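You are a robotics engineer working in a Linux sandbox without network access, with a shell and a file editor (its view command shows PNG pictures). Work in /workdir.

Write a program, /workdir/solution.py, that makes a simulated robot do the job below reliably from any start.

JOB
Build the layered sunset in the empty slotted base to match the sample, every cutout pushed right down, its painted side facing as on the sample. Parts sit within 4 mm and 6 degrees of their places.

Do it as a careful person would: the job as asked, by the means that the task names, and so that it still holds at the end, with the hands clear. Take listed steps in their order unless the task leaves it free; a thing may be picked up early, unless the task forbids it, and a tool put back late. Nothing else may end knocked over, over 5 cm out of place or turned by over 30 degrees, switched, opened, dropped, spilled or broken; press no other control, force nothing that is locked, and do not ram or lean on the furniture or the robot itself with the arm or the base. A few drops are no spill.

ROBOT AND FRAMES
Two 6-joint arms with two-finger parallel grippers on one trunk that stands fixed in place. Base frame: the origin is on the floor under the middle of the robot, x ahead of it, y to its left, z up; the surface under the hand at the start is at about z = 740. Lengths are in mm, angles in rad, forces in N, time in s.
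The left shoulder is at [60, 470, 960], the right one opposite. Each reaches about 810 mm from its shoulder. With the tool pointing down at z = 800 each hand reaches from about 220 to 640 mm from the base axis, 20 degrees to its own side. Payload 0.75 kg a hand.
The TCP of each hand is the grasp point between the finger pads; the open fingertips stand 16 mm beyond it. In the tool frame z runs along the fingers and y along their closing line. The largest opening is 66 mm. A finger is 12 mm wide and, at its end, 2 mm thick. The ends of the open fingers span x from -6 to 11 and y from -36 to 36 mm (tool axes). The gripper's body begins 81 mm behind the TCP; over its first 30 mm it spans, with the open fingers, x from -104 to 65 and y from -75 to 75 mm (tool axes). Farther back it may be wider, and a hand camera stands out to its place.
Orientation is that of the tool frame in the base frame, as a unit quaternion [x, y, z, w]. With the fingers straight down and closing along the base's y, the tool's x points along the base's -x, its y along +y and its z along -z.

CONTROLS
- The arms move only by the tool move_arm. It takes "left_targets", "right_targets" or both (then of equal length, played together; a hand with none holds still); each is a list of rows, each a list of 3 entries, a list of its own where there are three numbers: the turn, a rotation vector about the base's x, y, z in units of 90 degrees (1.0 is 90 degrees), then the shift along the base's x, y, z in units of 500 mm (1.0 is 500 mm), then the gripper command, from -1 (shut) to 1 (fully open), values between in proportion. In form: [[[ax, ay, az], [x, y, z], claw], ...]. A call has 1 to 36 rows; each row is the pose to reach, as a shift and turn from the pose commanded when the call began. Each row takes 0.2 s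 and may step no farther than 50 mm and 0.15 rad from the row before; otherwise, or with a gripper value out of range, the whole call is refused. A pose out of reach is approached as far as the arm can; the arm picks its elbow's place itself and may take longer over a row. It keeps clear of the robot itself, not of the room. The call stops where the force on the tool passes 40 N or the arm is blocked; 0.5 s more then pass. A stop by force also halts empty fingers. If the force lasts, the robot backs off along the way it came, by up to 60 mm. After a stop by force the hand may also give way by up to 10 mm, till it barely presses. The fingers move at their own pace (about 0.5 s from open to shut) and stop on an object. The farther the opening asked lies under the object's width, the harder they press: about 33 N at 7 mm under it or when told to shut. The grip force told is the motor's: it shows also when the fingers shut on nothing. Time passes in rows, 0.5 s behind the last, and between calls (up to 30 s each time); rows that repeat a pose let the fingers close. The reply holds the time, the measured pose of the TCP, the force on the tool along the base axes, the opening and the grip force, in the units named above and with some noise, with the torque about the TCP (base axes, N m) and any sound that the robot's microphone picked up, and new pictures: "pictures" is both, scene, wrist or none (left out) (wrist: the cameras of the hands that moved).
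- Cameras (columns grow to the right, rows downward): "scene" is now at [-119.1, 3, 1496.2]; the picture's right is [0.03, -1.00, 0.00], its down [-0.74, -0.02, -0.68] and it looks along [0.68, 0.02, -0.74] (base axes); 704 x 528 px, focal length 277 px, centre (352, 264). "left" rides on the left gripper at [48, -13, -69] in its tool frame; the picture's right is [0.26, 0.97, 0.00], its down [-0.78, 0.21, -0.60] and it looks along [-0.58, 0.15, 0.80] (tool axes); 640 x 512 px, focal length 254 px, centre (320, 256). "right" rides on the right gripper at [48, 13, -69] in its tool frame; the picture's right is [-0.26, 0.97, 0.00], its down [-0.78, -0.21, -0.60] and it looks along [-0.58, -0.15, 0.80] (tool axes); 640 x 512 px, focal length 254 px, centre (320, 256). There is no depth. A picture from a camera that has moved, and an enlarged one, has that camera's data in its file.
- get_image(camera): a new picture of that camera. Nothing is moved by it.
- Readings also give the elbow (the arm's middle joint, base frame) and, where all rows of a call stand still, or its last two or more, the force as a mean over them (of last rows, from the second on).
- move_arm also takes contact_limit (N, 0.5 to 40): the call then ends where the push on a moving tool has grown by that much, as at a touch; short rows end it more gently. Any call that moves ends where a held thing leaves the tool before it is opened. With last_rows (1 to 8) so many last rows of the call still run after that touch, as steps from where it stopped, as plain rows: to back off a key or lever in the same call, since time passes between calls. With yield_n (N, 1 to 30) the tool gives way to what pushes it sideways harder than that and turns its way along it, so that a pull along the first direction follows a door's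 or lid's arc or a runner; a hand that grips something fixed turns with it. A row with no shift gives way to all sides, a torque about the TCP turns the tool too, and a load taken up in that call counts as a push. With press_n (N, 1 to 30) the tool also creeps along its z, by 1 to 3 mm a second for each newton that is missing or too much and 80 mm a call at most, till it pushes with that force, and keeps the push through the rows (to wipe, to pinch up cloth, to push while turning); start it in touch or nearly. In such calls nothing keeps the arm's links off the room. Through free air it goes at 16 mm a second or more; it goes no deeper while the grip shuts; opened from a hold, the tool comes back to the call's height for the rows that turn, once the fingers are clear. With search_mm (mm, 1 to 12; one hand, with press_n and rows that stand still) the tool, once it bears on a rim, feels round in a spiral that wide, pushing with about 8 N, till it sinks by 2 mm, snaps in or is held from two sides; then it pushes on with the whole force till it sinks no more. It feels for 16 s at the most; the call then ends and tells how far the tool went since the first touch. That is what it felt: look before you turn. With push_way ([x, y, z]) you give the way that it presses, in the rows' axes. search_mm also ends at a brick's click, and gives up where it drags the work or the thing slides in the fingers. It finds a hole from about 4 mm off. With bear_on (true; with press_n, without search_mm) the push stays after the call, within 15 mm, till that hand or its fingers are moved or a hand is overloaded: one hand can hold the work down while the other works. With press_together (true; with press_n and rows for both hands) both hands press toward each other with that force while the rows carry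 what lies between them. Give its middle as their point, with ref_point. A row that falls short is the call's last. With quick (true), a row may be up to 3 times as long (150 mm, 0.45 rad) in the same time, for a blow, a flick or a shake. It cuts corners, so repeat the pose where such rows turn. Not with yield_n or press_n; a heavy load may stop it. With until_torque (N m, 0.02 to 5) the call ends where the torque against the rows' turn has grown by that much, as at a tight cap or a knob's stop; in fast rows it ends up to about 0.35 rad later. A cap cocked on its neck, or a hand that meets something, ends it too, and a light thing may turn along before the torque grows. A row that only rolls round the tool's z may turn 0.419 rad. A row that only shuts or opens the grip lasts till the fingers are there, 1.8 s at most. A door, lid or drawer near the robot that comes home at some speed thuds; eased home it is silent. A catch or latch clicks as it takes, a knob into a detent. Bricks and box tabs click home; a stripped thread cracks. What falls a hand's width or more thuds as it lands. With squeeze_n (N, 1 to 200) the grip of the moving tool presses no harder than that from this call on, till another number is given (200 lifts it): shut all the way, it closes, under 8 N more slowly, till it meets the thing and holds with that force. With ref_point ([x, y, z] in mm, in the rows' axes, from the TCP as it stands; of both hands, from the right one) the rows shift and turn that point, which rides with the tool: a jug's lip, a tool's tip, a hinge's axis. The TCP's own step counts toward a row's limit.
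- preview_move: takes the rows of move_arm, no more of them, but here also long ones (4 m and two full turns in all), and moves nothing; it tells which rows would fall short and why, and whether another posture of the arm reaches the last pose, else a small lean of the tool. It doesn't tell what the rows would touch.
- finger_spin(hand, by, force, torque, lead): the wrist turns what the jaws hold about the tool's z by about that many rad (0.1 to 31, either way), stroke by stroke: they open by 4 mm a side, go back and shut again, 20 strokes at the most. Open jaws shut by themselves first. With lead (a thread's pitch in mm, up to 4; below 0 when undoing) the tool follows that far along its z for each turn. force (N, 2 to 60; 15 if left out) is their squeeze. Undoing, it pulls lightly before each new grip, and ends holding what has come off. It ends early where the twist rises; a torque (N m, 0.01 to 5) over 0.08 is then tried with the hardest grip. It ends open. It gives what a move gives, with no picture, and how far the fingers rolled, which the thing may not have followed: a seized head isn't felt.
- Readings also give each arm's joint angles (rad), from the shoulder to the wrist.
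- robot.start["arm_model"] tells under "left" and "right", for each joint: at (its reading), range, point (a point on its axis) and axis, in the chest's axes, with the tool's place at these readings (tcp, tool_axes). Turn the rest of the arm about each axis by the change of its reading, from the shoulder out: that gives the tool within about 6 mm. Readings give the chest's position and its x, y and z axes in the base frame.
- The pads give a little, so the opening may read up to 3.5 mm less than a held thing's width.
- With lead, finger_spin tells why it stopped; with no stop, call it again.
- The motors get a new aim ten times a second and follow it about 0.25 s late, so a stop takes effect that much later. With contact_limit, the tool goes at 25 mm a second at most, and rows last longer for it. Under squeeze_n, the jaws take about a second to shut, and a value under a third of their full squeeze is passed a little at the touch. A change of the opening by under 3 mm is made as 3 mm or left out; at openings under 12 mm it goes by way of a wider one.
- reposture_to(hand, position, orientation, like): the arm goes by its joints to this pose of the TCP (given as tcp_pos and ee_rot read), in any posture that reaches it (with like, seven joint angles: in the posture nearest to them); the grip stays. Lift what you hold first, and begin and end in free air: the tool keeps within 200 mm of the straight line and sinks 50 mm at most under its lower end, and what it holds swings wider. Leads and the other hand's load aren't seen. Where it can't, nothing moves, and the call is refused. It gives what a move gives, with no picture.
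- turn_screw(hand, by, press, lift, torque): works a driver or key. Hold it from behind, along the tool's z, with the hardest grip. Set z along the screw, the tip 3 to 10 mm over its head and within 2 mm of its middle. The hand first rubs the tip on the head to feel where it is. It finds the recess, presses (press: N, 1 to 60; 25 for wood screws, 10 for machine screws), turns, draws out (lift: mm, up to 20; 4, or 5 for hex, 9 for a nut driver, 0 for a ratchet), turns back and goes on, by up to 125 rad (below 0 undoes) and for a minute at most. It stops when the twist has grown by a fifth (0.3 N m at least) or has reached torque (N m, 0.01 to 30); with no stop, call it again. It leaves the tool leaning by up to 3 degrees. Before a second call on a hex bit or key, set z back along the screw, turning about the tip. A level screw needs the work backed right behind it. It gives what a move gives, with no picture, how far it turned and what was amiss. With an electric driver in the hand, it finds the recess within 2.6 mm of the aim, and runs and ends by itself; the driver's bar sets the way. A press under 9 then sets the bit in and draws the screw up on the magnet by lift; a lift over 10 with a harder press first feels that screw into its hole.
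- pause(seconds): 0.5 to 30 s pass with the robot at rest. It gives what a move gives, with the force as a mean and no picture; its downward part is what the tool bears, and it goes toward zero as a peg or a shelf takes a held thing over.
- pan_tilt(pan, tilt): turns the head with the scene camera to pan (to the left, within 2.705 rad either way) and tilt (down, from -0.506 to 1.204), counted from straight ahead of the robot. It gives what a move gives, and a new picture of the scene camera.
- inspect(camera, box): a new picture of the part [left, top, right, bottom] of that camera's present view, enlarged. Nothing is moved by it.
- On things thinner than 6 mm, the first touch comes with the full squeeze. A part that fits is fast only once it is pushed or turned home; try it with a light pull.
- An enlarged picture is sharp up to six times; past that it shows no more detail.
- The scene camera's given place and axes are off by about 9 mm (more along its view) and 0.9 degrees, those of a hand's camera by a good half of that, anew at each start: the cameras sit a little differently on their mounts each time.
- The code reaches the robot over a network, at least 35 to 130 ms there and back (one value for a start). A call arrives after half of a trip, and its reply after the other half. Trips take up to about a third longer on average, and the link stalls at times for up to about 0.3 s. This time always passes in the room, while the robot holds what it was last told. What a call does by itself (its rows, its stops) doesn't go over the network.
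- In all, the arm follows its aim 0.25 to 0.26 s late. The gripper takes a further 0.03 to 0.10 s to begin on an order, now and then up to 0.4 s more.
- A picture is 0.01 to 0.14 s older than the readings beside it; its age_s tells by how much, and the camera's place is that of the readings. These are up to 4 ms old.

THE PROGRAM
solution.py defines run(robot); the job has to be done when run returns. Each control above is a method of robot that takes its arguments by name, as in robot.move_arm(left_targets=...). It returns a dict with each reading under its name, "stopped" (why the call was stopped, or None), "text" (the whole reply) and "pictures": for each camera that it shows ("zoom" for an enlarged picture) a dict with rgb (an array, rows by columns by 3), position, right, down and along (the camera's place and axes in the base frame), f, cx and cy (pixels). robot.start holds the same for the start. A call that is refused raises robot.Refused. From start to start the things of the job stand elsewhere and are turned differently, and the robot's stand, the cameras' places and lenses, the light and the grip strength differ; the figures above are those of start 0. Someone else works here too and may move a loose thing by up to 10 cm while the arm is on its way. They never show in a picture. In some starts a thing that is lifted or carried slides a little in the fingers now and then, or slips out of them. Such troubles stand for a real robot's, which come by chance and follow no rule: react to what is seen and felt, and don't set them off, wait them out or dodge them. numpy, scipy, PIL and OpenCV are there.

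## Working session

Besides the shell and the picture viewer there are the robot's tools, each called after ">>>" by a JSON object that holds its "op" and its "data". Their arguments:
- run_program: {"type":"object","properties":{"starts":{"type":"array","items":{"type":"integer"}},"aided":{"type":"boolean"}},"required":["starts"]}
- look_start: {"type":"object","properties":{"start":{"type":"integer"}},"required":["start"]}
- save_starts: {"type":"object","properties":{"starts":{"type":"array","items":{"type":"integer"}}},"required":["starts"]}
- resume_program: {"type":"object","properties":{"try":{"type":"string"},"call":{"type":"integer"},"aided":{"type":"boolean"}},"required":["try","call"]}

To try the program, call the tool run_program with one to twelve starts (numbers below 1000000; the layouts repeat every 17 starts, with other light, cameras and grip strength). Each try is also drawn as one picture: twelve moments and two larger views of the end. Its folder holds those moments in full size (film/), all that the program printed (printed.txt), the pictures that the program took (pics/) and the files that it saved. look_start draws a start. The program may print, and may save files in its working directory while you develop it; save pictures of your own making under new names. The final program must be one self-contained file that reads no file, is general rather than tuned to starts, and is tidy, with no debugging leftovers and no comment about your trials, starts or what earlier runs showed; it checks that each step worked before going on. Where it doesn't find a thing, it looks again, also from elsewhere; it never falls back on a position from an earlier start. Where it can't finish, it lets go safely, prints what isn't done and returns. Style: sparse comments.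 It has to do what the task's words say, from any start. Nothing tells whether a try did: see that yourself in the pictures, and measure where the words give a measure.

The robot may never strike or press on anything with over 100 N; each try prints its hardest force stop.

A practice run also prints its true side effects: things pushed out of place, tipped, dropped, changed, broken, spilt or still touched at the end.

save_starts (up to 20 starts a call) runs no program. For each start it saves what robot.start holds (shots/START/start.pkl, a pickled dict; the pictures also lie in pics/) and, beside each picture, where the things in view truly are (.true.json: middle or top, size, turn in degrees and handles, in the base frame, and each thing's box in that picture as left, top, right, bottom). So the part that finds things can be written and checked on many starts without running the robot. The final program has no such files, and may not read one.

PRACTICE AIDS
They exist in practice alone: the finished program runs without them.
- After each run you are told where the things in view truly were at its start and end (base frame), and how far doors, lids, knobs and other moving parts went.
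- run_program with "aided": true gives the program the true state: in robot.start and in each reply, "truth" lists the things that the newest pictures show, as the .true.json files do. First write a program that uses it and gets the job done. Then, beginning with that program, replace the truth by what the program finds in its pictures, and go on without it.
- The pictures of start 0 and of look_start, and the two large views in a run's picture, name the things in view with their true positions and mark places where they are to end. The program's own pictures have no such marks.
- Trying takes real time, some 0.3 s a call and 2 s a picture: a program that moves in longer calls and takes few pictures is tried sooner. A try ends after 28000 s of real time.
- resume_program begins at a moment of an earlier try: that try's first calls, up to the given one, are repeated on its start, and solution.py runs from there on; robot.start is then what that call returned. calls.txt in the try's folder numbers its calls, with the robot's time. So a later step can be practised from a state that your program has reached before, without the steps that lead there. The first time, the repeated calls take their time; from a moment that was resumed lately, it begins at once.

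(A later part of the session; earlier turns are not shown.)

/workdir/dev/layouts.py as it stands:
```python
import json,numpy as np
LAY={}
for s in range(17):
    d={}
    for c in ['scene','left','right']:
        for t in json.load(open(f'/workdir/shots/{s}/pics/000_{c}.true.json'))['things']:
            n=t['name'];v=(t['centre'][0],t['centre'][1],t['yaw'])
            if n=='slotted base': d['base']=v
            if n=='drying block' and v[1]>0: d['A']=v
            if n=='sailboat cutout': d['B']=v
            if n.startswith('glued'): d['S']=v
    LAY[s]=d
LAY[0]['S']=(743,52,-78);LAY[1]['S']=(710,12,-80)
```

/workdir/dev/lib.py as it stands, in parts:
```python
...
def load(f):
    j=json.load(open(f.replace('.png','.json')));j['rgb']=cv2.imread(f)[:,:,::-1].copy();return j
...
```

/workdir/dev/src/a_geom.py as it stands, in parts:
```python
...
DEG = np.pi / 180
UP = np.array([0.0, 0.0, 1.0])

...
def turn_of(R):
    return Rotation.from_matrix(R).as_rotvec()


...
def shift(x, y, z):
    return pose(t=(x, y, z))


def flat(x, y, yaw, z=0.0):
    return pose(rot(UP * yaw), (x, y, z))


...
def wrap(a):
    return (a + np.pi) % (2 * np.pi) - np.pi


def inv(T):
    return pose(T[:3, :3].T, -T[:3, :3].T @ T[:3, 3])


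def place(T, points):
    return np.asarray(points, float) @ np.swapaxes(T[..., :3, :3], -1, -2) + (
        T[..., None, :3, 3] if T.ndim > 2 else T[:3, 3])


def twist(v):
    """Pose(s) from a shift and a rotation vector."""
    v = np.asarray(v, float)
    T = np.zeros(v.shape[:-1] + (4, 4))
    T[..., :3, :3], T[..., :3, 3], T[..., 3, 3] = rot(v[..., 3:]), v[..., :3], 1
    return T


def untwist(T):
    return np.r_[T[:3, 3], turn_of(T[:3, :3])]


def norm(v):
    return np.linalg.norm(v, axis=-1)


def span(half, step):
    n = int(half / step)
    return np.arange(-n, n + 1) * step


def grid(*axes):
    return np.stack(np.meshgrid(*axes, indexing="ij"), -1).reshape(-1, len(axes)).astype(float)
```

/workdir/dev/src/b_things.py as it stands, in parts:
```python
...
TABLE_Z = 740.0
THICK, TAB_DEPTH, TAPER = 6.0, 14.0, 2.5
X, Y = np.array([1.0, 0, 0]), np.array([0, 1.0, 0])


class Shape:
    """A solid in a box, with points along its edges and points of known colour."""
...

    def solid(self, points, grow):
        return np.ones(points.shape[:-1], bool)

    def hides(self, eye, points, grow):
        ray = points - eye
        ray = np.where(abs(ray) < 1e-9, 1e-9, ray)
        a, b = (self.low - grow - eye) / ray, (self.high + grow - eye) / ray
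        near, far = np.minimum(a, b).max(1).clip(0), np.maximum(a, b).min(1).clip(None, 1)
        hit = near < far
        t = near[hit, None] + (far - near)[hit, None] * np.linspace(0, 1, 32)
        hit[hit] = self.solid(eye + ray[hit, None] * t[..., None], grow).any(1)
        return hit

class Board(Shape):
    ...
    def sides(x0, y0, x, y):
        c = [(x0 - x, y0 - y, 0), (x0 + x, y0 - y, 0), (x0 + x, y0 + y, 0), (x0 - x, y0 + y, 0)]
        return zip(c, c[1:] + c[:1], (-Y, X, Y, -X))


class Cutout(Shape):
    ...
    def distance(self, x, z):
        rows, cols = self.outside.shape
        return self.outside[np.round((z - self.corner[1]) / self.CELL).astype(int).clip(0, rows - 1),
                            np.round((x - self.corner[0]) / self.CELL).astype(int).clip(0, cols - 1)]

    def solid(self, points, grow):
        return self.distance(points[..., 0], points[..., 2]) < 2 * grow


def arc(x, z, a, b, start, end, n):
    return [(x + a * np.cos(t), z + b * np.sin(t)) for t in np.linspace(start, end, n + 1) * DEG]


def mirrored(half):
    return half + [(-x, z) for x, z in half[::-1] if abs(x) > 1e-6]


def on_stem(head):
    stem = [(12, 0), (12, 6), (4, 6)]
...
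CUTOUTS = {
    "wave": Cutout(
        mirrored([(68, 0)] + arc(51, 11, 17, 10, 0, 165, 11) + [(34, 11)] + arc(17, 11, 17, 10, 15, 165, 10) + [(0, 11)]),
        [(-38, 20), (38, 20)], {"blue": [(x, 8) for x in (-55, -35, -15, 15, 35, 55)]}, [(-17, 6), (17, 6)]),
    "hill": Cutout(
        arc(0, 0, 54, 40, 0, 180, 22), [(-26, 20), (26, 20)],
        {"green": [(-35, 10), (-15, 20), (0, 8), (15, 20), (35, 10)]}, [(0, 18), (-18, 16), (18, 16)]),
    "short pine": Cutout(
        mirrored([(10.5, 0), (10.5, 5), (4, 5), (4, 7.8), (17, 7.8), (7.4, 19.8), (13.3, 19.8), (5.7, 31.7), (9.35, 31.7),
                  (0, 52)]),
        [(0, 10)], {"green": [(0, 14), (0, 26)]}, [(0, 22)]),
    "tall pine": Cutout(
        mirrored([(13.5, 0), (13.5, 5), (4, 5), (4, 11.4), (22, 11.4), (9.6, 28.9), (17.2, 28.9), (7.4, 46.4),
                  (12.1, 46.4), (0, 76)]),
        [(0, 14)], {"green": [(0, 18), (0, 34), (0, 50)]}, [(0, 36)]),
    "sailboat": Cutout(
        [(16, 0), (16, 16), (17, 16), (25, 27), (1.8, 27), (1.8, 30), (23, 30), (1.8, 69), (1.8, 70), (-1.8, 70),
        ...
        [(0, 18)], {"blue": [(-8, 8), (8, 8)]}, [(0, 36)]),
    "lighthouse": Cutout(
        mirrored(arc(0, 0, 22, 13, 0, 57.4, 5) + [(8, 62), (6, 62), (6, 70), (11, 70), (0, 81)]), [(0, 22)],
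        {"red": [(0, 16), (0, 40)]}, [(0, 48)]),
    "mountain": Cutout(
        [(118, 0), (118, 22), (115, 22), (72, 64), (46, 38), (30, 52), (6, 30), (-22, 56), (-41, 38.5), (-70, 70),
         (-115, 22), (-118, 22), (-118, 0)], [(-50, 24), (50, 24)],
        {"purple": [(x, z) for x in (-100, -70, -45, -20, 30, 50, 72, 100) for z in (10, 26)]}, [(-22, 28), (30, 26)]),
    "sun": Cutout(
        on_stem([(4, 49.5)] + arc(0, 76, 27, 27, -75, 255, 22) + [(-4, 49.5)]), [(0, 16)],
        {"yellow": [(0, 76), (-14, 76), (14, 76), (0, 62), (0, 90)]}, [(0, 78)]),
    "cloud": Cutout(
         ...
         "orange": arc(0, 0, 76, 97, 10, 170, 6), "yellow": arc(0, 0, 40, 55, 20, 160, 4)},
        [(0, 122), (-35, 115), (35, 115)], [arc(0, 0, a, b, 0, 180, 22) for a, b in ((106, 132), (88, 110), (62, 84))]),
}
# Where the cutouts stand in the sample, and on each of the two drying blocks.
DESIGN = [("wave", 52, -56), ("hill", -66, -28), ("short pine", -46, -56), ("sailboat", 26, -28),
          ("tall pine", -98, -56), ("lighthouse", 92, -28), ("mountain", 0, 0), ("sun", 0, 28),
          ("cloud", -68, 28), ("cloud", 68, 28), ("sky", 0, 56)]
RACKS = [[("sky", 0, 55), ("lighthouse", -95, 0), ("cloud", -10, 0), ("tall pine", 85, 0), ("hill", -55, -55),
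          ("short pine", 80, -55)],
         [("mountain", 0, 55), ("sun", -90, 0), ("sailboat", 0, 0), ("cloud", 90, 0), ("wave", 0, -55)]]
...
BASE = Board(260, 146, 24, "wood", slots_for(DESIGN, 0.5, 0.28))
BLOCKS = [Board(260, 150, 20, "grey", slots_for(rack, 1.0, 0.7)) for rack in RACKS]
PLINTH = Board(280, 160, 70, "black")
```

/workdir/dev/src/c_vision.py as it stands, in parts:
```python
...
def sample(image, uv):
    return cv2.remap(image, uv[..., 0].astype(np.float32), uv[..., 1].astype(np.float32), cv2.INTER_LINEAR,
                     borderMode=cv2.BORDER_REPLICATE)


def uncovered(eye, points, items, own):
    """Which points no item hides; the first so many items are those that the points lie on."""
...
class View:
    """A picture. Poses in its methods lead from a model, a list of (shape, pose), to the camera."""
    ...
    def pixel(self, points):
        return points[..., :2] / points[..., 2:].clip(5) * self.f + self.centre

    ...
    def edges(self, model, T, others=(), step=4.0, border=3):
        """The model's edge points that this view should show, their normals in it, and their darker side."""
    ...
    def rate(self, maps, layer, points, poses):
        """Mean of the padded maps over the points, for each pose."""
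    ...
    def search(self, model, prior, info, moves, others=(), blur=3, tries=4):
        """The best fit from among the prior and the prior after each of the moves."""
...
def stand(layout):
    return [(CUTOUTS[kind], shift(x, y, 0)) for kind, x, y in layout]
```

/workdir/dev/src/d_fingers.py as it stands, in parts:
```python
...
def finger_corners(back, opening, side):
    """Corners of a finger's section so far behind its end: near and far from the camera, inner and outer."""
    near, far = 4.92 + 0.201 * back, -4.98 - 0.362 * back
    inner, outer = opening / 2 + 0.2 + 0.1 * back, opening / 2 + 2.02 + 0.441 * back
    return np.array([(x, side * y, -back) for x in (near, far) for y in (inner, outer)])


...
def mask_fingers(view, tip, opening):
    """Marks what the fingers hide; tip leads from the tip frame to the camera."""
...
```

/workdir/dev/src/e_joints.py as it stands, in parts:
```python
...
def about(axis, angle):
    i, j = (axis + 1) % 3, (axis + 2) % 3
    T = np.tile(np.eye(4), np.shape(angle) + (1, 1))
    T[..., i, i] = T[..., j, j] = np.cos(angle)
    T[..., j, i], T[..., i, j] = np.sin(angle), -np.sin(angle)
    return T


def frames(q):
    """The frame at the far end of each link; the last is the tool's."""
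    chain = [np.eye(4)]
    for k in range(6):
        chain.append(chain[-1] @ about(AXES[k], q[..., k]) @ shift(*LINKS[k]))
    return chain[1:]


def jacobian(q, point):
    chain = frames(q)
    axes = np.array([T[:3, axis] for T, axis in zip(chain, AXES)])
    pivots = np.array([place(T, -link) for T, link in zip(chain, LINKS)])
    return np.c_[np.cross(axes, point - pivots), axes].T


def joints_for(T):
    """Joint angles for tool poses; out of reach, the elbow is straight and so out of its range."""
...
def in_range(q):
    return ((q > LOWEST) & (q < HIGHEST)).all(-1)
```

```bash
cd /workdir/dev; python3 - <<'EOF'
s=open('src/b_things.py').read()
s=s.replace('''    def solid(self, points, grow):
        return np.ones(points.shape[:-1], bool)
''','''    def solid(self, points, grow):
        return np.ones(points.shape[:-1], bool)

    def gap(self, points):
        beyond = np.maximum(self.low - points, points - self.high)
        return norm(beyond.clip(0)) + beyond.max(-1).clip(None, 0)

    def skin(self, step):
        """Points on the box's sides and on its face towards z."""
        points = grid(*(np.linspace(a, b, 2 + int((b - a) / step)) for a, b in zip(self.low, self.high)))
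        return points[(points == self.high).any(1) | (points == self.low)[:, :2].any(1)]
''')
s=s.replace('''        return self.distance(points[..., 0], points[..., 2]) < 2 * grow
''','''        return self.distance(points[..., 0], points[..., 2]) < 2 * grow

    def gap(self, points):
        within = points.clip(self.low - 4, self.high + 4)
        inplane = self.distance(within[..., 0], within[..., 2])
        inplane = np.hypot(inplane.clip(0), norm((points - within)[..., ::2]))
        return np.hypot(inplane, (abs(points[..., 1]) - THICK / 2).clip(0))

    def skin(self, step):
        points = self.edges[:, :3]
        return points[::int(step / 0.8)]
''')
open('src/b_things.py','w').write(s)
s=open('src/d_fingers.py').read()
s+='''

def finger_skin(opening):
    points = np.concatenate([finger_corners(back, opening, side) for back in range(0, 97, 6) for side in (-1, 1)])
    points[:, 1] = points[:, 1].clip(-opening / 2 - 29, opening / 2 + 29)
    points[:, 0] = points[:, 0].clip(-35) + (points[:, 0] > 0) * (-points[:, 2] - 45).clip(0, 35) * 0.27
    return np.r_[points, (points[1::4] + points[3::4]) / 2]


def body_skin(side):
    """The gripper behind the fingers; side is 1 for the left hand and -1 for the right."""
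    camera = sorted((0, -28 * side))
    boxes = [((-42, -76, -128), (33, 76, -96)), ((-110, -25, -166), (-45, 25, -113)),
             ((35, camera[0], -121), (63, camera[1], -82))]
    return np.concatenate([Shape(*box).skin(9) for box in boxes] + [Shape((-40, -35, -240), (30, 35, -130)).skin(20)])


def clearance(points, poses, items, enough=25.0):
    """The least distance from the points, at each of the poses, to the items."""
    least = np.full(len(poses), enough)
    middle = (points.min(0) + points.max(0)) / 2
    radius = norm(points - middle).max()
    for shape, T in items:
        local = inv(T) @ poses
        near = shape.gap(place(local, [middle])[:, 0]) < radius + enough
        if near.any():
            moved = place(local[near].astype(np.float32), points)
            close = ((moved > shape.low - enough) & (moved < shape.high + enough)).all(-1)
            gaps = np.full(close.shape, enough)
            gaps[close] = shape.gap(moved[close])
            least[near] = np.minimum(least[near], gaps.min(1))
    return least
'''
open('src/d_fingers.py','w').write(s)
EOF
cat > m22.py <<'EOF'
from lib import *
I=np.eye(4)
GR={'wave':[(-17,7),(17,7),(-45,7),(45,7)],'hill':[(0,22),(-20,19),(20,19)],'short pine':[(0,22),(0,32)],'tall pine':[(0,36),(0,48)],'sailboat':[(0,34),(1,46)],'lighthouse':[(0,40),(0,54)],
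'mountain':[(-22,34),(30,32),(-66,44),(68,40)],'sun':[(0,80)],'cloud':[(0,81)],'sky':[(0,125),(-40,115),(40,115)]}
def grasp(x,z,flip,tilt): return shift(x,0,z)@about(2,flip*np.pi)@about(1,np.pi-tilt*DEG)
items=[(k,b,shift(x,y,0)) for b,r in enumerate(RACKS) for k,x,y in r]
t=time.time();print(len(finger_skin(16)),len(body_skin(1)))
order=['wave','hill','short pine','mountain','sailboat','tall pine','lighthouse','sun','cloud','sky']
for k,b,M in items:
    side=1 if b==0 else -1;pts=np.r_[finger_skin(16),body_skin(side)]
    for kk,sx,sy in DESIGN:
        if kk!=k: continue
        print(k,'AB'[b],sx)
        for x,z in GR[k]:
            row=''
            for flip in(0,1):
                for tilt in (0,10,20,30,40):
                    G=grasp(x,z,flip,tilt);P=np.array([shift(0,0,h)@G for h in(0,10,20,35,50)])
                    rack=[(CUTOUTS[j],N) for j,c,N in items if c==b and order.index(j)>order.index(k)]
                    base=[(CUTOUTS[j],shift(a,c,0)) for j,a,c in DESIGN if order.index(j)<order.index(k) or (j==k and a!=sx)]
                    c1=clearance(pts,M@P,rack).min();c2=clearance(pts,shift(sx,sy,0)@P,base).min();c3=clearance(body_skin(side),G[None],[(CUTOUTS[k],I),(BASE,I)]).min()
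                    row+=' %2d/%2d%s'%(c1,c2,' ' if c3>5 else '!')
                row+=' |'
            print('  %4d %3d'%(x,z),row)
print(time.time()-t)
EOF
python3 m22.py
```

```text
170 845
sky A 0
     0 125  25/23  25/23  25/22  25/22  25/21  | 25/23  25/23  25/22  25/22  25/21  |
   -40 115  25/22  25/21  25/21  25/20  25/18  | 25/22  25/22  25/23  25/22  25/20  |
    40 115  25/20  25/20  25/21  25/21  25/20  | 25/20  25/19  25/19  25/18  25/17  |
lighthouse A 92
     0  40   1/ 7  15/ 5  16/ 1  20/ 1  23/ 1  |  6/ 6   0/ 8   0/10   0/11   0/12  |
     0  54  13/13  15/12  20/ 9  24/ 7  25/ 5  | 15/13   3/14   0/15   0/15   0/16  |
cloud A -68
     0  81  15/17  15/16  15/16  15/16  15/16  | 15/17  15/17  15/17  14/17  13/12  |
cloud A 68
     0  81  15/19  15/19  15/19  15/19  15/12  | 15/19  15/19  15/18  14/18  13/18  |
tall pine A -98
     0  36   0/12   0/13   0/14   0/15   0/14  |  0/13   6/12  15/11  15/ 9  19/ 7  |
     0  48   7/17   0/17   0/18   0/18   0/18  |  3/17  14/17  15/16  18/15  22/14  |
hill A -66
     0  22  12/25  15/25  15/25  15/25  15/25  | 12/25   7/25   5/25   3/25   1/24  |
   -20  19  13/25  15/25  15/25  15/25  15/25  | 15/25   6/25   0/25   0/25   0/25  |
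    20  19   9/22  13/24  14/25  10/25   8/25  |  9/24   8/21   8/19   9/16   4/13  |
short pine A -46
     0  22  16/ 6  20/ 6  12/ 4   0/ 3   0/ 1  | 17/ 6  16/ 7  20/ 7  17/ 7  21/ 7  |
     0  32  19/10  22/ 9  16/ 8   2/ 7   0/ 6  | 21/10  19/11  21/11  21/11  23/10  |
mountain B 0
   -22  34  22/15  17/14   7/12   0/10   0/ 8  | 20/15  21/16  22/16  14/16   0/17! |
    30  32  17/25  20/25  19/25  16/25!  3/23! | 19/25  15/25   9/25   3/25   0/25  |
   -66  44  15/14  15/13  15/13  15/12  15/11  | 15/14  16/13  18/13  22/12  16/11  |
    68  40  15/25  15/25  16/25  20/25  16/25  | 15/25  15/25  15/25  15/25  15/25  |
sun B 0
     0  80  25/25  25/25  25/25  25/25  25/24  | 25/25  25/25  25/25  25/25  25/25  |
sailboat B 26
     0  34  16/ 7   4/ 7   0/ 7   0/ 3   0/ 0  | 16/ 7   3/ 7   0/ 7   0/ 7   0/ 0  |
     1  46  25/11  11/12   0/12   0/12   0/ 1  | 25/12  10/11   1/11   0/11   0/ 9  |
cloud B -68
     0  81  25/17  25/16  25/16  25/16  25/16  | 25/17  25/17  25/17  25/17  25/12  |
cloud B 68
     0  81  25/19  25/19  25/19  25/19  25/12  | 25/19  25/19  25/18  25/18  25/18  |
wave B 52
   -17   7  16/25   4/25   0/25   0/25   0/25  | 14/25  16/25  13/25   0/25   0/25  |
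    17   7  13/25  16/25  12/25   0/25   0/25  | 17/25   5/25   0/25   0/25   0/25  |
   -45   7   2/25   0/25   0/25   0/25   0/25  |  0/25  10/25  15/25  15/25   1/25  |
    45   7   1/25   8/25  15/25  15/25   1/25  |  1/25   0/25   0/25   0/25   0/25  |
0.5681490898132324
```

```bash
cd /workdir/dev; python3 - <<'EOF'
s=open('src/b_things.py').read()
import re
for a,b in [('[(-17, 6), (17, 6)]','[(-17, 8), (17, 8), (-48, 8), (48, 8)]'),('[(0, 18), (-18, 16), (18, 16)]','[(0, 24), (-20, 20), (20, 20)]'),
 ('[(0, 22)]),\n    "tall','[(0, 22), (0, 32)]),\n    "tall'),('[(0, 36)]),\n    "sailboat','[(0, 36), (0, 50)]),\n    "sailboat'),('[(0, 36)]),\n    "lighthouse','[(0, 36), (1, 47)]),\n    "lighthouse'),
 ('[(0, 48)]','[(0, 52)]'),('[(-22, 28), (30, 26)]','[(-22, 36), (30, 34), (-66, 44), (68, 40)]'),('[(0, 78)]','[(0, 80)]'),('[(0, 122), (-35, 115), (35, 115)]','[(0, 125), (-40, 115), (40, 115)]')]:
    assert a in s,a
    s=s.replace(a,b)
a=s.index('# Where the cutouts');b=s.index('RACKS =')
s=s[:a]+'''# Where the cutouts stand in the sample, low ones first, and on each of the two drying blocks.
DESIGN = [("wave", 52, -56), ("hill", -66, -28), ("short pine", -46, -56), ("mountain", 0, 0), ("sailboat", 26, -28),
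          ("tall pine", -98, -56), ("lighthouse", 92, -28), ("sun", 0, 28), ("cloud", -68, 28), ("cloud", 68, 28),
          ("sky", 0, 56)]
'''+s[b:]
s+='''PLINTH.colours = [(x, -80, z, "black") for x in (-125, -105, 105, 125) for z in (-20, -50)]
PLATE = Shape((-300, -700, 700), (173, 700, 819))
TABLE = Shape((0, -900, 600), (1200, 900, TABLE_Z))
'''
open('src/b_things.py','w').write(s)
s=open('src/a_geom.py').read()
s=s.replace('UP = np.array([0.0, 0.0, 1.0])','X, Y, UP = np.eye(3)\nSAME = np.eye(4)')
open('src/a_geom.py','w').write(s)
s=open('src/b_things.py').read()
s=s.replace('X, Y = np.array([1.0, 0, 0]), np.array([0, 1.0, 0])\n','')
open('src/b_things.py','w').write(s)
EOF
cat > src/f_belief.py <<'EOF'
# ---------------------------------------------------------------- what is known


class Belief:
    """A Kalman filter over named groups of unknowns. A "where" is a function that makes a pose of them."""

    def __init__(self):
        self.mean, self.cov, self.index = np.zeros(0), np.zeros((0, 0)), {}

    def __getitem__(self, name):
        return self.mean[self.index[name]]

    def set(self, name, value, sigmas):
        if name not in self.index:
            self.index[name] = len(self.mean) + np.arange(len(sigmas))
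            self.mean, self.cov = np.pad(self.mean, (0, len(sigmas))), np.pad(self.cov, (0, len(sigmas)))
        i = self.index[name]
        self.cov[i] = self.cov[:, i] = 0
        self.mean[i], self.cov[i, i] = value, np.square(sigmas)

    def loosen(self, name, sigmas, keep=1.0):
        i = self.index[name]
        self.mean[i] *= keep
        self.cov[i] *= keep
        self.cov[:, i] *= keep
        self.cov[i, i] += np.square(sigmas)

    def predict(self, where):
        """The pose, its slope by the unknowns, and its covariance."""
        T, nudged = where(), []
        for i, value in enumerate(self.mean.copy()):
            self.mean[i] += 1e-4
            nudged.append(where())
            self.mean[i] = value
        change = inv(T) @ np.array(nudged)
        slope = np.c_[change[:, :3, 3], turn_of(change[:, :3, :3])].T / 1e-4
        return T, slope, slope @ self.cov @ slope.T + np.diag([0.1] * 3 + [0.0005] * 3) ** 2

    def match(self, view, where, model, others=()):
        """Seeks the model in the view, as far round its expected place as that is in doubt."""
        T, _, cov = self.predict(where)
        moves = np.random.default_rng(0).normal(size=(30000, 6)) @ np.linalg.cholesky(2 * cov).T
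        points = view.edges(model, T, others, 12.0)[0]
        if len(points) < 4:
            return Fit(T)
        doubt = np.median(view.pixel(place(T @ twist(moves[:40]), points)).std(0).max(1))
        count, blur = int(np.clip(12 * doubt ** 3, 300, len(moves))), 2 + (doubt > 8) + (doubt > 14)
        return view.search(model, T, np.linalg.inv(2 * cov), moves[:count], others, blur, 1 + count // 5000)

    def absorb(self, where, fit):
        before = self.mean.copy()
        for _ in range(2):
            T, slope, cov = self.predict(where)
            gain = self.cov @ slope.T @ np.linalg.inv(cov)
            self.mean = before + gain @ (untwist(inv(T) @ fit.T) + slope @ (self.mean - before))
        after = np.linalg.inv(np.linalg.inv(cov) + fit.info * min(1, 100 / fit.count))
        self.cov = self.cov - gain @ (cov - after) @ gain.T
        self.cov = (self.cov + self.cov.T) / 2


class Trouble(Exception):
    """A step did not go as planned."""


class Stand:
    """A board on the table, with what stands in it."""

    def __init__(self, name, board, belief, fixed=()):
        self.name, self.board, self.belief, self.fixed = name, board, belief, list(fixed)
        self.pieces = []

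    def found(self):
        return self.name in self.belief.index

    def pose(self):
        return flat(*self.belief[self.name], self.board.top)

    def model(self, without=()):
        return [(self.board, SAME)] + self.fixed + [(p.shape, p.at) for p in self.pieces if p not in without]

    def items(self, without=()):
        return moved(self.pose(), self.model(without)) if self.found() else []


class Piece:
    """A cutout; at is its pose on its stand, or in the tip frame of the hand that has it."""

    def __init__(self, kind, stand, at):
        self.kind, self.shape, self.stand = kind, CUTOUTS[kind], None
        self.put(stand, at)

    def put(self, stand, at):
        if self.stand:
            self.stand.pieces.remove(self)
        self.stand, self.at = stand, at
        if stand:
            stand.pieces.append(self)

    def pose(self):
        return self.stand.pose() @ self.at


def moved(T, model):
    return [(shape, T @ M) for shape, M in model]
EOF
cat > src/g_arm.py <<'EOF'
# ---------------------------------------------------------------- moving an arm

SLACK = np.array([4.5, 14, 5, 2.5, 4.5, 7]) / 1000  # how far each joint trails its command, by friction
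STIFFNESS = np.array([150, 265, 227, 30, 37, 20]) * 1000.0  # N mm per rad
SLOP = np.array([0.6, 0.6, 0.6, 0.003, 0.003, 0.003])


class Arm:
    """Poses given to it and told by it are those of the tip frame, with the arm's errors as far as they are known."""

    def __init__(self, robot, name, belief):
        start = robot.start
        self.robot, self.name, self.belief = robot, name, belief
        self.side = 1 if name == "left" else -1
        self.root = pose(np.transpose(start["chest axes"]), start["chest position"]) @ shift(
            *start["arm_model"][name]["point"][1])
        belief.set((name, "root"), 0, [3] * 3 + [0.005] * 3)
        belief.set((name, "joints"), 0, [0.02, 0.015, 0.015, 0.05, 0.03, 0.03])
        belief.set((name, "tool"), 0, [1.5] * 3 + [0.005] * 3)
        belief.set((name, "slop"), 0, SLOP)
        self.mount = None
        self.read(start)
        self.command, self.lean, self.claw = self.tool, np.zeros(6), 1.0
        self.mount = inv(self.tool) @ View(start["pictures"][name]).camera
        self.fingers = inv(self.mount) @ TIP  # from the tip frame to the camera
        self.body = body_skin(self.side)
        self.held = None

    def read(self, reply):
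        self.reply, self.view = reply, None
        self.tool = pose(Rotation.from_quat(reply[self.name + "_ee_rot"]).as_matrix(), reply[self.name + "_tcp_pos"])
        self.opening = reply[self.name + "_gripper_width"]
        if self.mount is not None and self.name in (reply.get("pictures") or ()):
            self.view = View(reply["pictures"][self.name])
            self.tool = self.view.camera @ inv(self.mount)
            mask_fingers(self.view, self.fingers, self.opening)
        self.q = joints_for(inv(self.root) @ self.tool)

    def errors(self):
        root, joints, tool, slop = (self.belief[self.name, part] for part in ("root", "joints", "tool", "slop"))
        return self.root @ twist(root), joints, TIP @ twist(tool + slop)

    def tip(self, q=None):
        root, joints, tool = self.errors()
        return root @ frames((self.q if q is None else q) + joints)[-1] @ tool

    def joints(self, tips):
        root, joints, tool = self.errors()
        return joints_for(inv(root) @ tips @ inv(tool)) - joints

    def camera(self):
        return self.tip() @ inv(self.fingers)

    def stretch(self, tips):
        """Distance of the wrist from the shoulder."""
        return norm(tips[..., :3, 3] - (HAND + TIP[2, 3]) * tips[..., :3, 2] - self.root[:3, 3])

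    def sweep(self, a, b, step):
        """Joint angles from a to b, so that no part of the hand goes much farther than step at once."""
        A, B = frames(a)[-1], frames(b)[-1]
        way = max(norm(B[:3, 3] - A[:3, 3]), 330 * abs(b - a).max(), 330 * norm(turn_of(A[:3, :3].T @ B[:3, :3])))
        return np.linspace(a, b, 2 + int(way / step))[1:]

    def line(self, goal, step, start=None):
        start = self.tip() if start is None else start
        way = untwist(inv(start) @ goal)
        count = 1 + int(max(norm(way[:3]), 150 * norm(way[3:])) / step)
        return self.joints(start @ twist(way * np.linspace(0, 1, count + 1)[1:, None]))

    def follow(self, path, opening=None, look=False, force=None, rest=1, **options):
        """Goes through the joint angles, each joint led by its slack; force (one for each) is added by bending."""
        if opening is not None:
            self.claw = float(np.clip(opening / 33 - 1, -1, 1))
        start, q, aims = self.q, self.q, []
        for k, goal in enumerate(path):
            going = abs(goal - q) > 0.0012
            self.lean, q = np.where(going, np.sign(goal - q), self.lean), np.where(going, goal, q)
            aims.append(q + SLACK * self.lean + (0 if force is None else self.bend(q, force[k])))
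        aims = self.root @ frames(np.array(aims + aims[-1:] * rest))[-1]
        self.send(aims, look, **options)
        travel = abs(self.q - start).max()
        keep = np.exp(-travel / 0.25)
        self.belief.loosen((self.name, "slop"), SLOP * np.sqrt(max(1 - keep ** 2, 0.1)), keep)
        if self.reply["stopped"]:
            self.command, self.lean = self.tool, np.zeros(6)
            raise Trouble(f"the {self.name} arm was stopped: {self.reply['stopped']}")
        if force is None:
            evident = self.root @ frames(self.q + SLACK * self.lean)[-1]
            self.command = self.command @ twist(untwist(inv(self.command) @ evident) * (0.9 if travel > 0.2 else 0.6))

    def bend(self, q, force):
        return jacobian(q, (frames(q)[-1] @ TIP)[:3, 3])[:3].T @ force / STIFFNESS

    def send(self, aims, look, **options):
        poses = [self.command]
        for aim in aims:
            last = poses[-1]
            way = untwist(inv(last) @ aim)
            count = 1 + int(max(norm(way[:3]) / 48, norm(way[3:]) / 0.145))
            poses += [last @ twist(way * k / count) for k in range(1, count + 1)]
        for k in range(1, len(poses), 36):
            rows = [[(turn_of(T[:3, :3] @ self.command[:3, :3].T) * 2 / np.pi).tolist(),
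                     ((T[:3, 3] - self.command[:3, 3]) / 500).tolist(), self.claw] for T in poses[k:k + 36]]
            if look and k + 36 >= len(poses):
                options["pictures"] = "wrist"
            self.read(self.robot.move_arm(**{self.name + "_targets": rows}, **options))
            self.command = poses[k:k + 36][-1]
            if self.reply["stopped"]:
                break

    def go(self, goal, step=15, **options):
        self.follow(self.line(goal, step), **options)

    def stay(self, opening=None, look=False, rows=1, **options):
        if opening is not None:
            self.claw = float(np.clip(opening / 33 - 1, -1, 1))
        self.send([self.command] * rows, look, **options)

    def skin(self, opening):
        held = [place(self.held.at, self.held.shape.skin(8))] if self.held else []
        return np.concatenate([self.body, finger_skin(opening)] + held)

    def room(self, q, skin, items):
        """Clearance of the hand and the forearm at each row of joint angles; nil where they are out of range."""
        forearm = self.root @ frames(q)[2]
        least = clearance(np.outer(np.arange(0, -300, -25), UP), forearm, items, 55.0) - 30
        return np.minimum(least, clearance(skin, self.tip(q), items)) * in_range(q)
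EOF
cat > src/h_survey.py <<'EOF'
# ---------------------------------------------------------------- finding things by colour

# Log brightness, red less green, and blue less green, against the white table.
TINTS = {"white": (0, 0, 0), "grey": (-0.48, -0.02, 0.04), "wood": (-0.68, 0.23, -0.16), "black": (-1.77, 0.03, 0),
         "blue": (-1.55, -0.4, 0.3), "green": (-1.65, -0.5, -0.58), "orange": (-1.2, 0.57, -1.05),
         "purple": (-1.6, 0.4, 0.62), "red": (-1.14, 1.0, 0.4), "yellow": (-0.91, 0.16, -1.15)}


def tint_maps(view, back):
    """How much each pixel looks like each of the tints; back leads from the room to the camera."""
    table = grid(np.arange(300, 700, 10), span(450, 10), [TABLE_Z])
    pixels = sample(view.rgb, view.pixel(place(back, table))[None])[0]
    white = np.median(pixels[pixels.sum(1) >= np.percentile(pixels.sum(1), 60)], 0)
    r, g, b = np.moveaxis(np.log((cv2.GaussianBlur(view.rgb, (0, 0), 0.8) + 8) / (white + 8)), 2, 0)
    maps = []
    for light, red, blue in TINTS.values():
        off = ((r - g - red) ** 2 + (b - g - blue) ** 2) / (0.07 + 0.25 * np.hypot(red, blue)) ** 2
        off += ((r + g + b) / 3 - light) ** 2 / (0.2 if light > -0.5 else 0.35) ** 2
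        maps.append(np.pad(cv2.GaussianBlur(np.exp(-off / 2), (0, 0), 1.2), 1))
    return np.array(maps, np.float32)


def likely_places(view, back, maps, stand, count):
    """The places (x, y, yaw) at which the stand's colours match best."""
    board = stand.board
    probes = [(*place(M, c[:3]), c[3]) for shape, M in stand.model() for c in shape.colours]
    for a, b, _ in board.sides(0, 0, board.high[0] + 14, board.high[1] + 14):
        probes += [(*p[:2], TABLE_Z - board.top, "white") for p in np.linspace(a, b, 5, endpoint=False)]
    points, layer = np.array([p[:3] for p in probes]), np.array([list(TINTS).index(p[3]) for p in probes])
    places = grid(np.arange(220, 920, 14), span(640, 14), np.arange(-180, 180, 7.5) * DEG)
    if stand.found():
        places = places[norm(places[:, :2] - stand.belief[stand.name][:2]) < 250]
    poses = about(2, places[:, 2])
    poses[:, :2, 3], poses[:, 2, 3] = places[:, :2], board.top
    scores, best = view.rate(maps, layer, points, back @ poses), []
    for _ in range(count):
        best.append(places[scores.argmax()])
        scores[(norm(places[:, :2] - best[-1][:2]) < 35) & (abs(wrap(places[:, 2] - best[-1][2])) < 20 * DEG)] = -1
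    return best


def table_front(view, back, maps, items):
    """The least x at which the table is still seen in front of the robot."""
    xs, eye, seen = np.arange(160, 400, 4), inv(back)[:3, 3], []
    for x in xs:
        row = grid([x], span(200, 10), [TABLE_Z])
        row = row[uncovered(eye, row, items, 0)]
        seen.append(len(row) > 3 and np.median(sample(maps[0], view.pixel(place(back, row))[None] + 1)) > 0.25)
    return xs[np.argmax(seen)] if any(seen) else xs[-1]
EOF
cat > m23.py <<'EOF'
from lib import *
ims=[]
for d in sorted(glob.glob('../runs/00[45]_start*')):
    s=int(d.split('start')[1])%17;v=View(load(d+'/pics/002_scene.png'));t=time.time()
    B=Belief();B.set('scene',0,[8,8,14,.014,.014,.014]);back=lambda:inv(v.camera@twist(B['scene']))
    S=[Stand('base',BASE,B),Stand('A',BLOCKS[0],B),Stand('B',BLOCKS[1],B),Stand('S',PLINTH,B,[(BASE,shift(0,0,24))]+moved(shift(0,0,24),stand(DESIGN)))]
    for st,r in zip(S[1:],RACKS):
        for k,x,y in r: Piece(k,st,shift(x,y,0))
    maps=tint_maps(v,back());out=[]
    for st in S:
        where=lambda:back()@st.pose();F=[]
        for p in likely_places(v,back(),maps,st,4):
            B.set(st.name,p,[12,12,.07]);others=moved(inv(st.pose()),[i for o in S if o is not st for i in o.items()])
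            F.append((B.match(v,where,st.model(),others),p))
        i=int(np.argmax([f.score for f,p in F]));f,p=F[i]
        B.set(st.name,p,[12,12,.07]);B.absorb(where,f)
        e=B[st.name]/[1,1,DEG]-LAY[s].get(st.name,(0,0,0));e[2]=(e[2]+180)%360-180
        out.append('%s%d %s %s'%(st.name,i,' '.join('%2d'%(100*f.share) for f,p in F),e.round().astype(int).tolist()))
    print(s,' | '.join(out),table_front(v,back(),maps,[i for o in S for i in o.items()]),'%.1fs'%(time.time()-t))
EOF
python3 m23.py
```

```text
0 base2 100 77 100 80 [-2, -18, -1] | A0 80 46 36 49 [3, -15, -1] | B0 81 46 38 78 [-10, -18, -1] | S0 71 46 50 43 [6, -22, -2] 216 3.2s
1 base0 100 80 100 52 [10, 9, 0] | A0 87 88 41 43 [7, 8, 0] | B2 84 85 85 47 [-2, 5, 0] | S0 86 53 42 40 [-1, 3, -1] 220 4.0s
10 base0 100 78 39 45 [-11, -10, 0] | A0 84 36 51 36 [-7, -8, 0] | B0 85 45 84 41 [-2, -7, 0] | S0 84 45 42 36 [734, 28, -77] 220 3.3s
11 base1 79 100 42 42 [-9, -11, 0] | A2 84 86 86 86 [-16, -10, 0] | B0 85 82 57 40 [-12, -12, 0] | S0 86 44 45 41 [-12, -11, 1] 208 4.0s
2 base0 100 76 39 100 [0, 22, 1] | A1 82 84 43 51 [-13, 15, 2] | B0 85 84 84 44 [5, 15, 1] | S2 51 43 80 47 [740, 128, -84] 220 3.0s
3 base0 92 67 40 90 [23, -10, 0] | A0 86 86 42 47 [18, -5, 1] | B2 84 40 86 85 [14, -8, 0] | S0 85 39 42 80 [17, -9, 0] 236 3.4s
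4 base0 96 74 34 28 [11, 22, 2] | A3 86 84 38 86 [-8, 18, 1] | B1 78 79 57 79 [-5, 14, 1] | S0 80 43 32 77 [-4, 17, 1] 216 4.1s
5 base0 100 78 98 79 [0, 1, 0] | A2 81 38 82 50 [-5, -9, -1] | B1 79 81 37 81 [-20, 0, -1] | S0 80 55 52 44 [789, 66, -99] 208 3.2s
6 base3 93 72 73 96 [8, -8, 0] | A1 85 85 31 41 [6, -10, 0] | B0 80 78 53 34 [8, -10, 0] | S0 76 41 45 43 [859, 198, -92] 280 3.6s
7 base0 99 76 33 33 [2, 4, 1] | A0 86 85 41 37 [2, 8, 1] | B2 88 40 90 89 [1, 18, 1] | S0 83 38 40 39 [3, 19, 0] 224 4.3s
8 base2 65 92 94 71 [-20, -2, 0] | A0 80 39 53 39 [-19, -2, -1] | B0 78 40 48 77 [-21, -4, 0] | S3 39 43 47 78 [-19, -4, -1] 200 2.9s
9 base1 79 100 38 46 [-1, 0, 0] | A0 85 38 51 37 [1, 0, 0] | B2 79 42 80 60 [1, 2, 1] | S0 81 45 46 49 [713, -26, -95] 220 3.2s
14 base1 82 100 100 38 [-18, -16, 0] | A0 88 57 40 87 [-18, -12, -1] | B1 82 81 49 46 [-34, -17, 0] | S0 74 46 49 43 [794, -2, -76] 244 3.1s
12 base0 98 83 82 98 [-11, 8, 0] | A0 79 37 52 37 [-9, 6, -1] | B0 78 59 80 45 [-11, 5, 0] | S0 73 53 46 42 [-8, 3, 0] 212 3.2s
13 base0 88 70 88 73 [-16, 15, 1] | A2 86 50 86 42 [-15, 12, 0] | B0 81 43 59 80 [-15, 12, 0] | S0 80 50 40 48 [-13, 14, 0] 208 3.0s
14 base2 78 100 100 78 [-10, 17, 2] | A0 88 54 42 87 [-19, 16, 1] | B0 84 86 57 85 [-2, 19, 2] | S0 84 47 44 47 [810, 41, -74] 260 3.8s
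15 base0 99 75 39 33 [-4, -11, -1] | A0 88 48 40 87 [-1, -11, -1] | B0 80 51 76 45 [-9, -10, -1] | S0 84 49 43 41 [-3, -13, 0] 216 3.1s
16 base0 99 76 40 39 [11, 5, 0] | A2 84 64 86 44 [1, -5, 0] | B3 83 48 81 83 [-2, -5, 0] | S0 82 47 42 44 [700, -46, -73] 216 3.2s
0 base0 100 80 100 75 [1, 8, 0] | A0 83 80 38 39 [0, 8, 0] | B3 77 56 46 76 [-21, 4, -1] | S0 70 45 51 42 [-15, 2, 0] 204 3.1s
1 base2 99 73 100 40 [-2, -16, -2] | A0 86 85 44 33 [4, -14, -1] | B0 84 85 49 47 [-11, -18, -1] | S0 84 47 39 50 [-4, -25, -2] 216 3.9s
0 base0 100 77 100 78 [13, 7, 0] | A0 86 85 83 40 [12, 9, 0] | B3 84 45 48 85 [6, 10, 0] | S0 82 52 49 56 [8, 8, -1] 228 3.4s
6 base2 73 97 98 71 [16, -12, -1] | A0 88 35 49 88 [15, -14, -1] | B0 83 54 84 48 [10, -12, 0] | S0 88 46 49 49 [863, 194, -92] 284 4.2s
```

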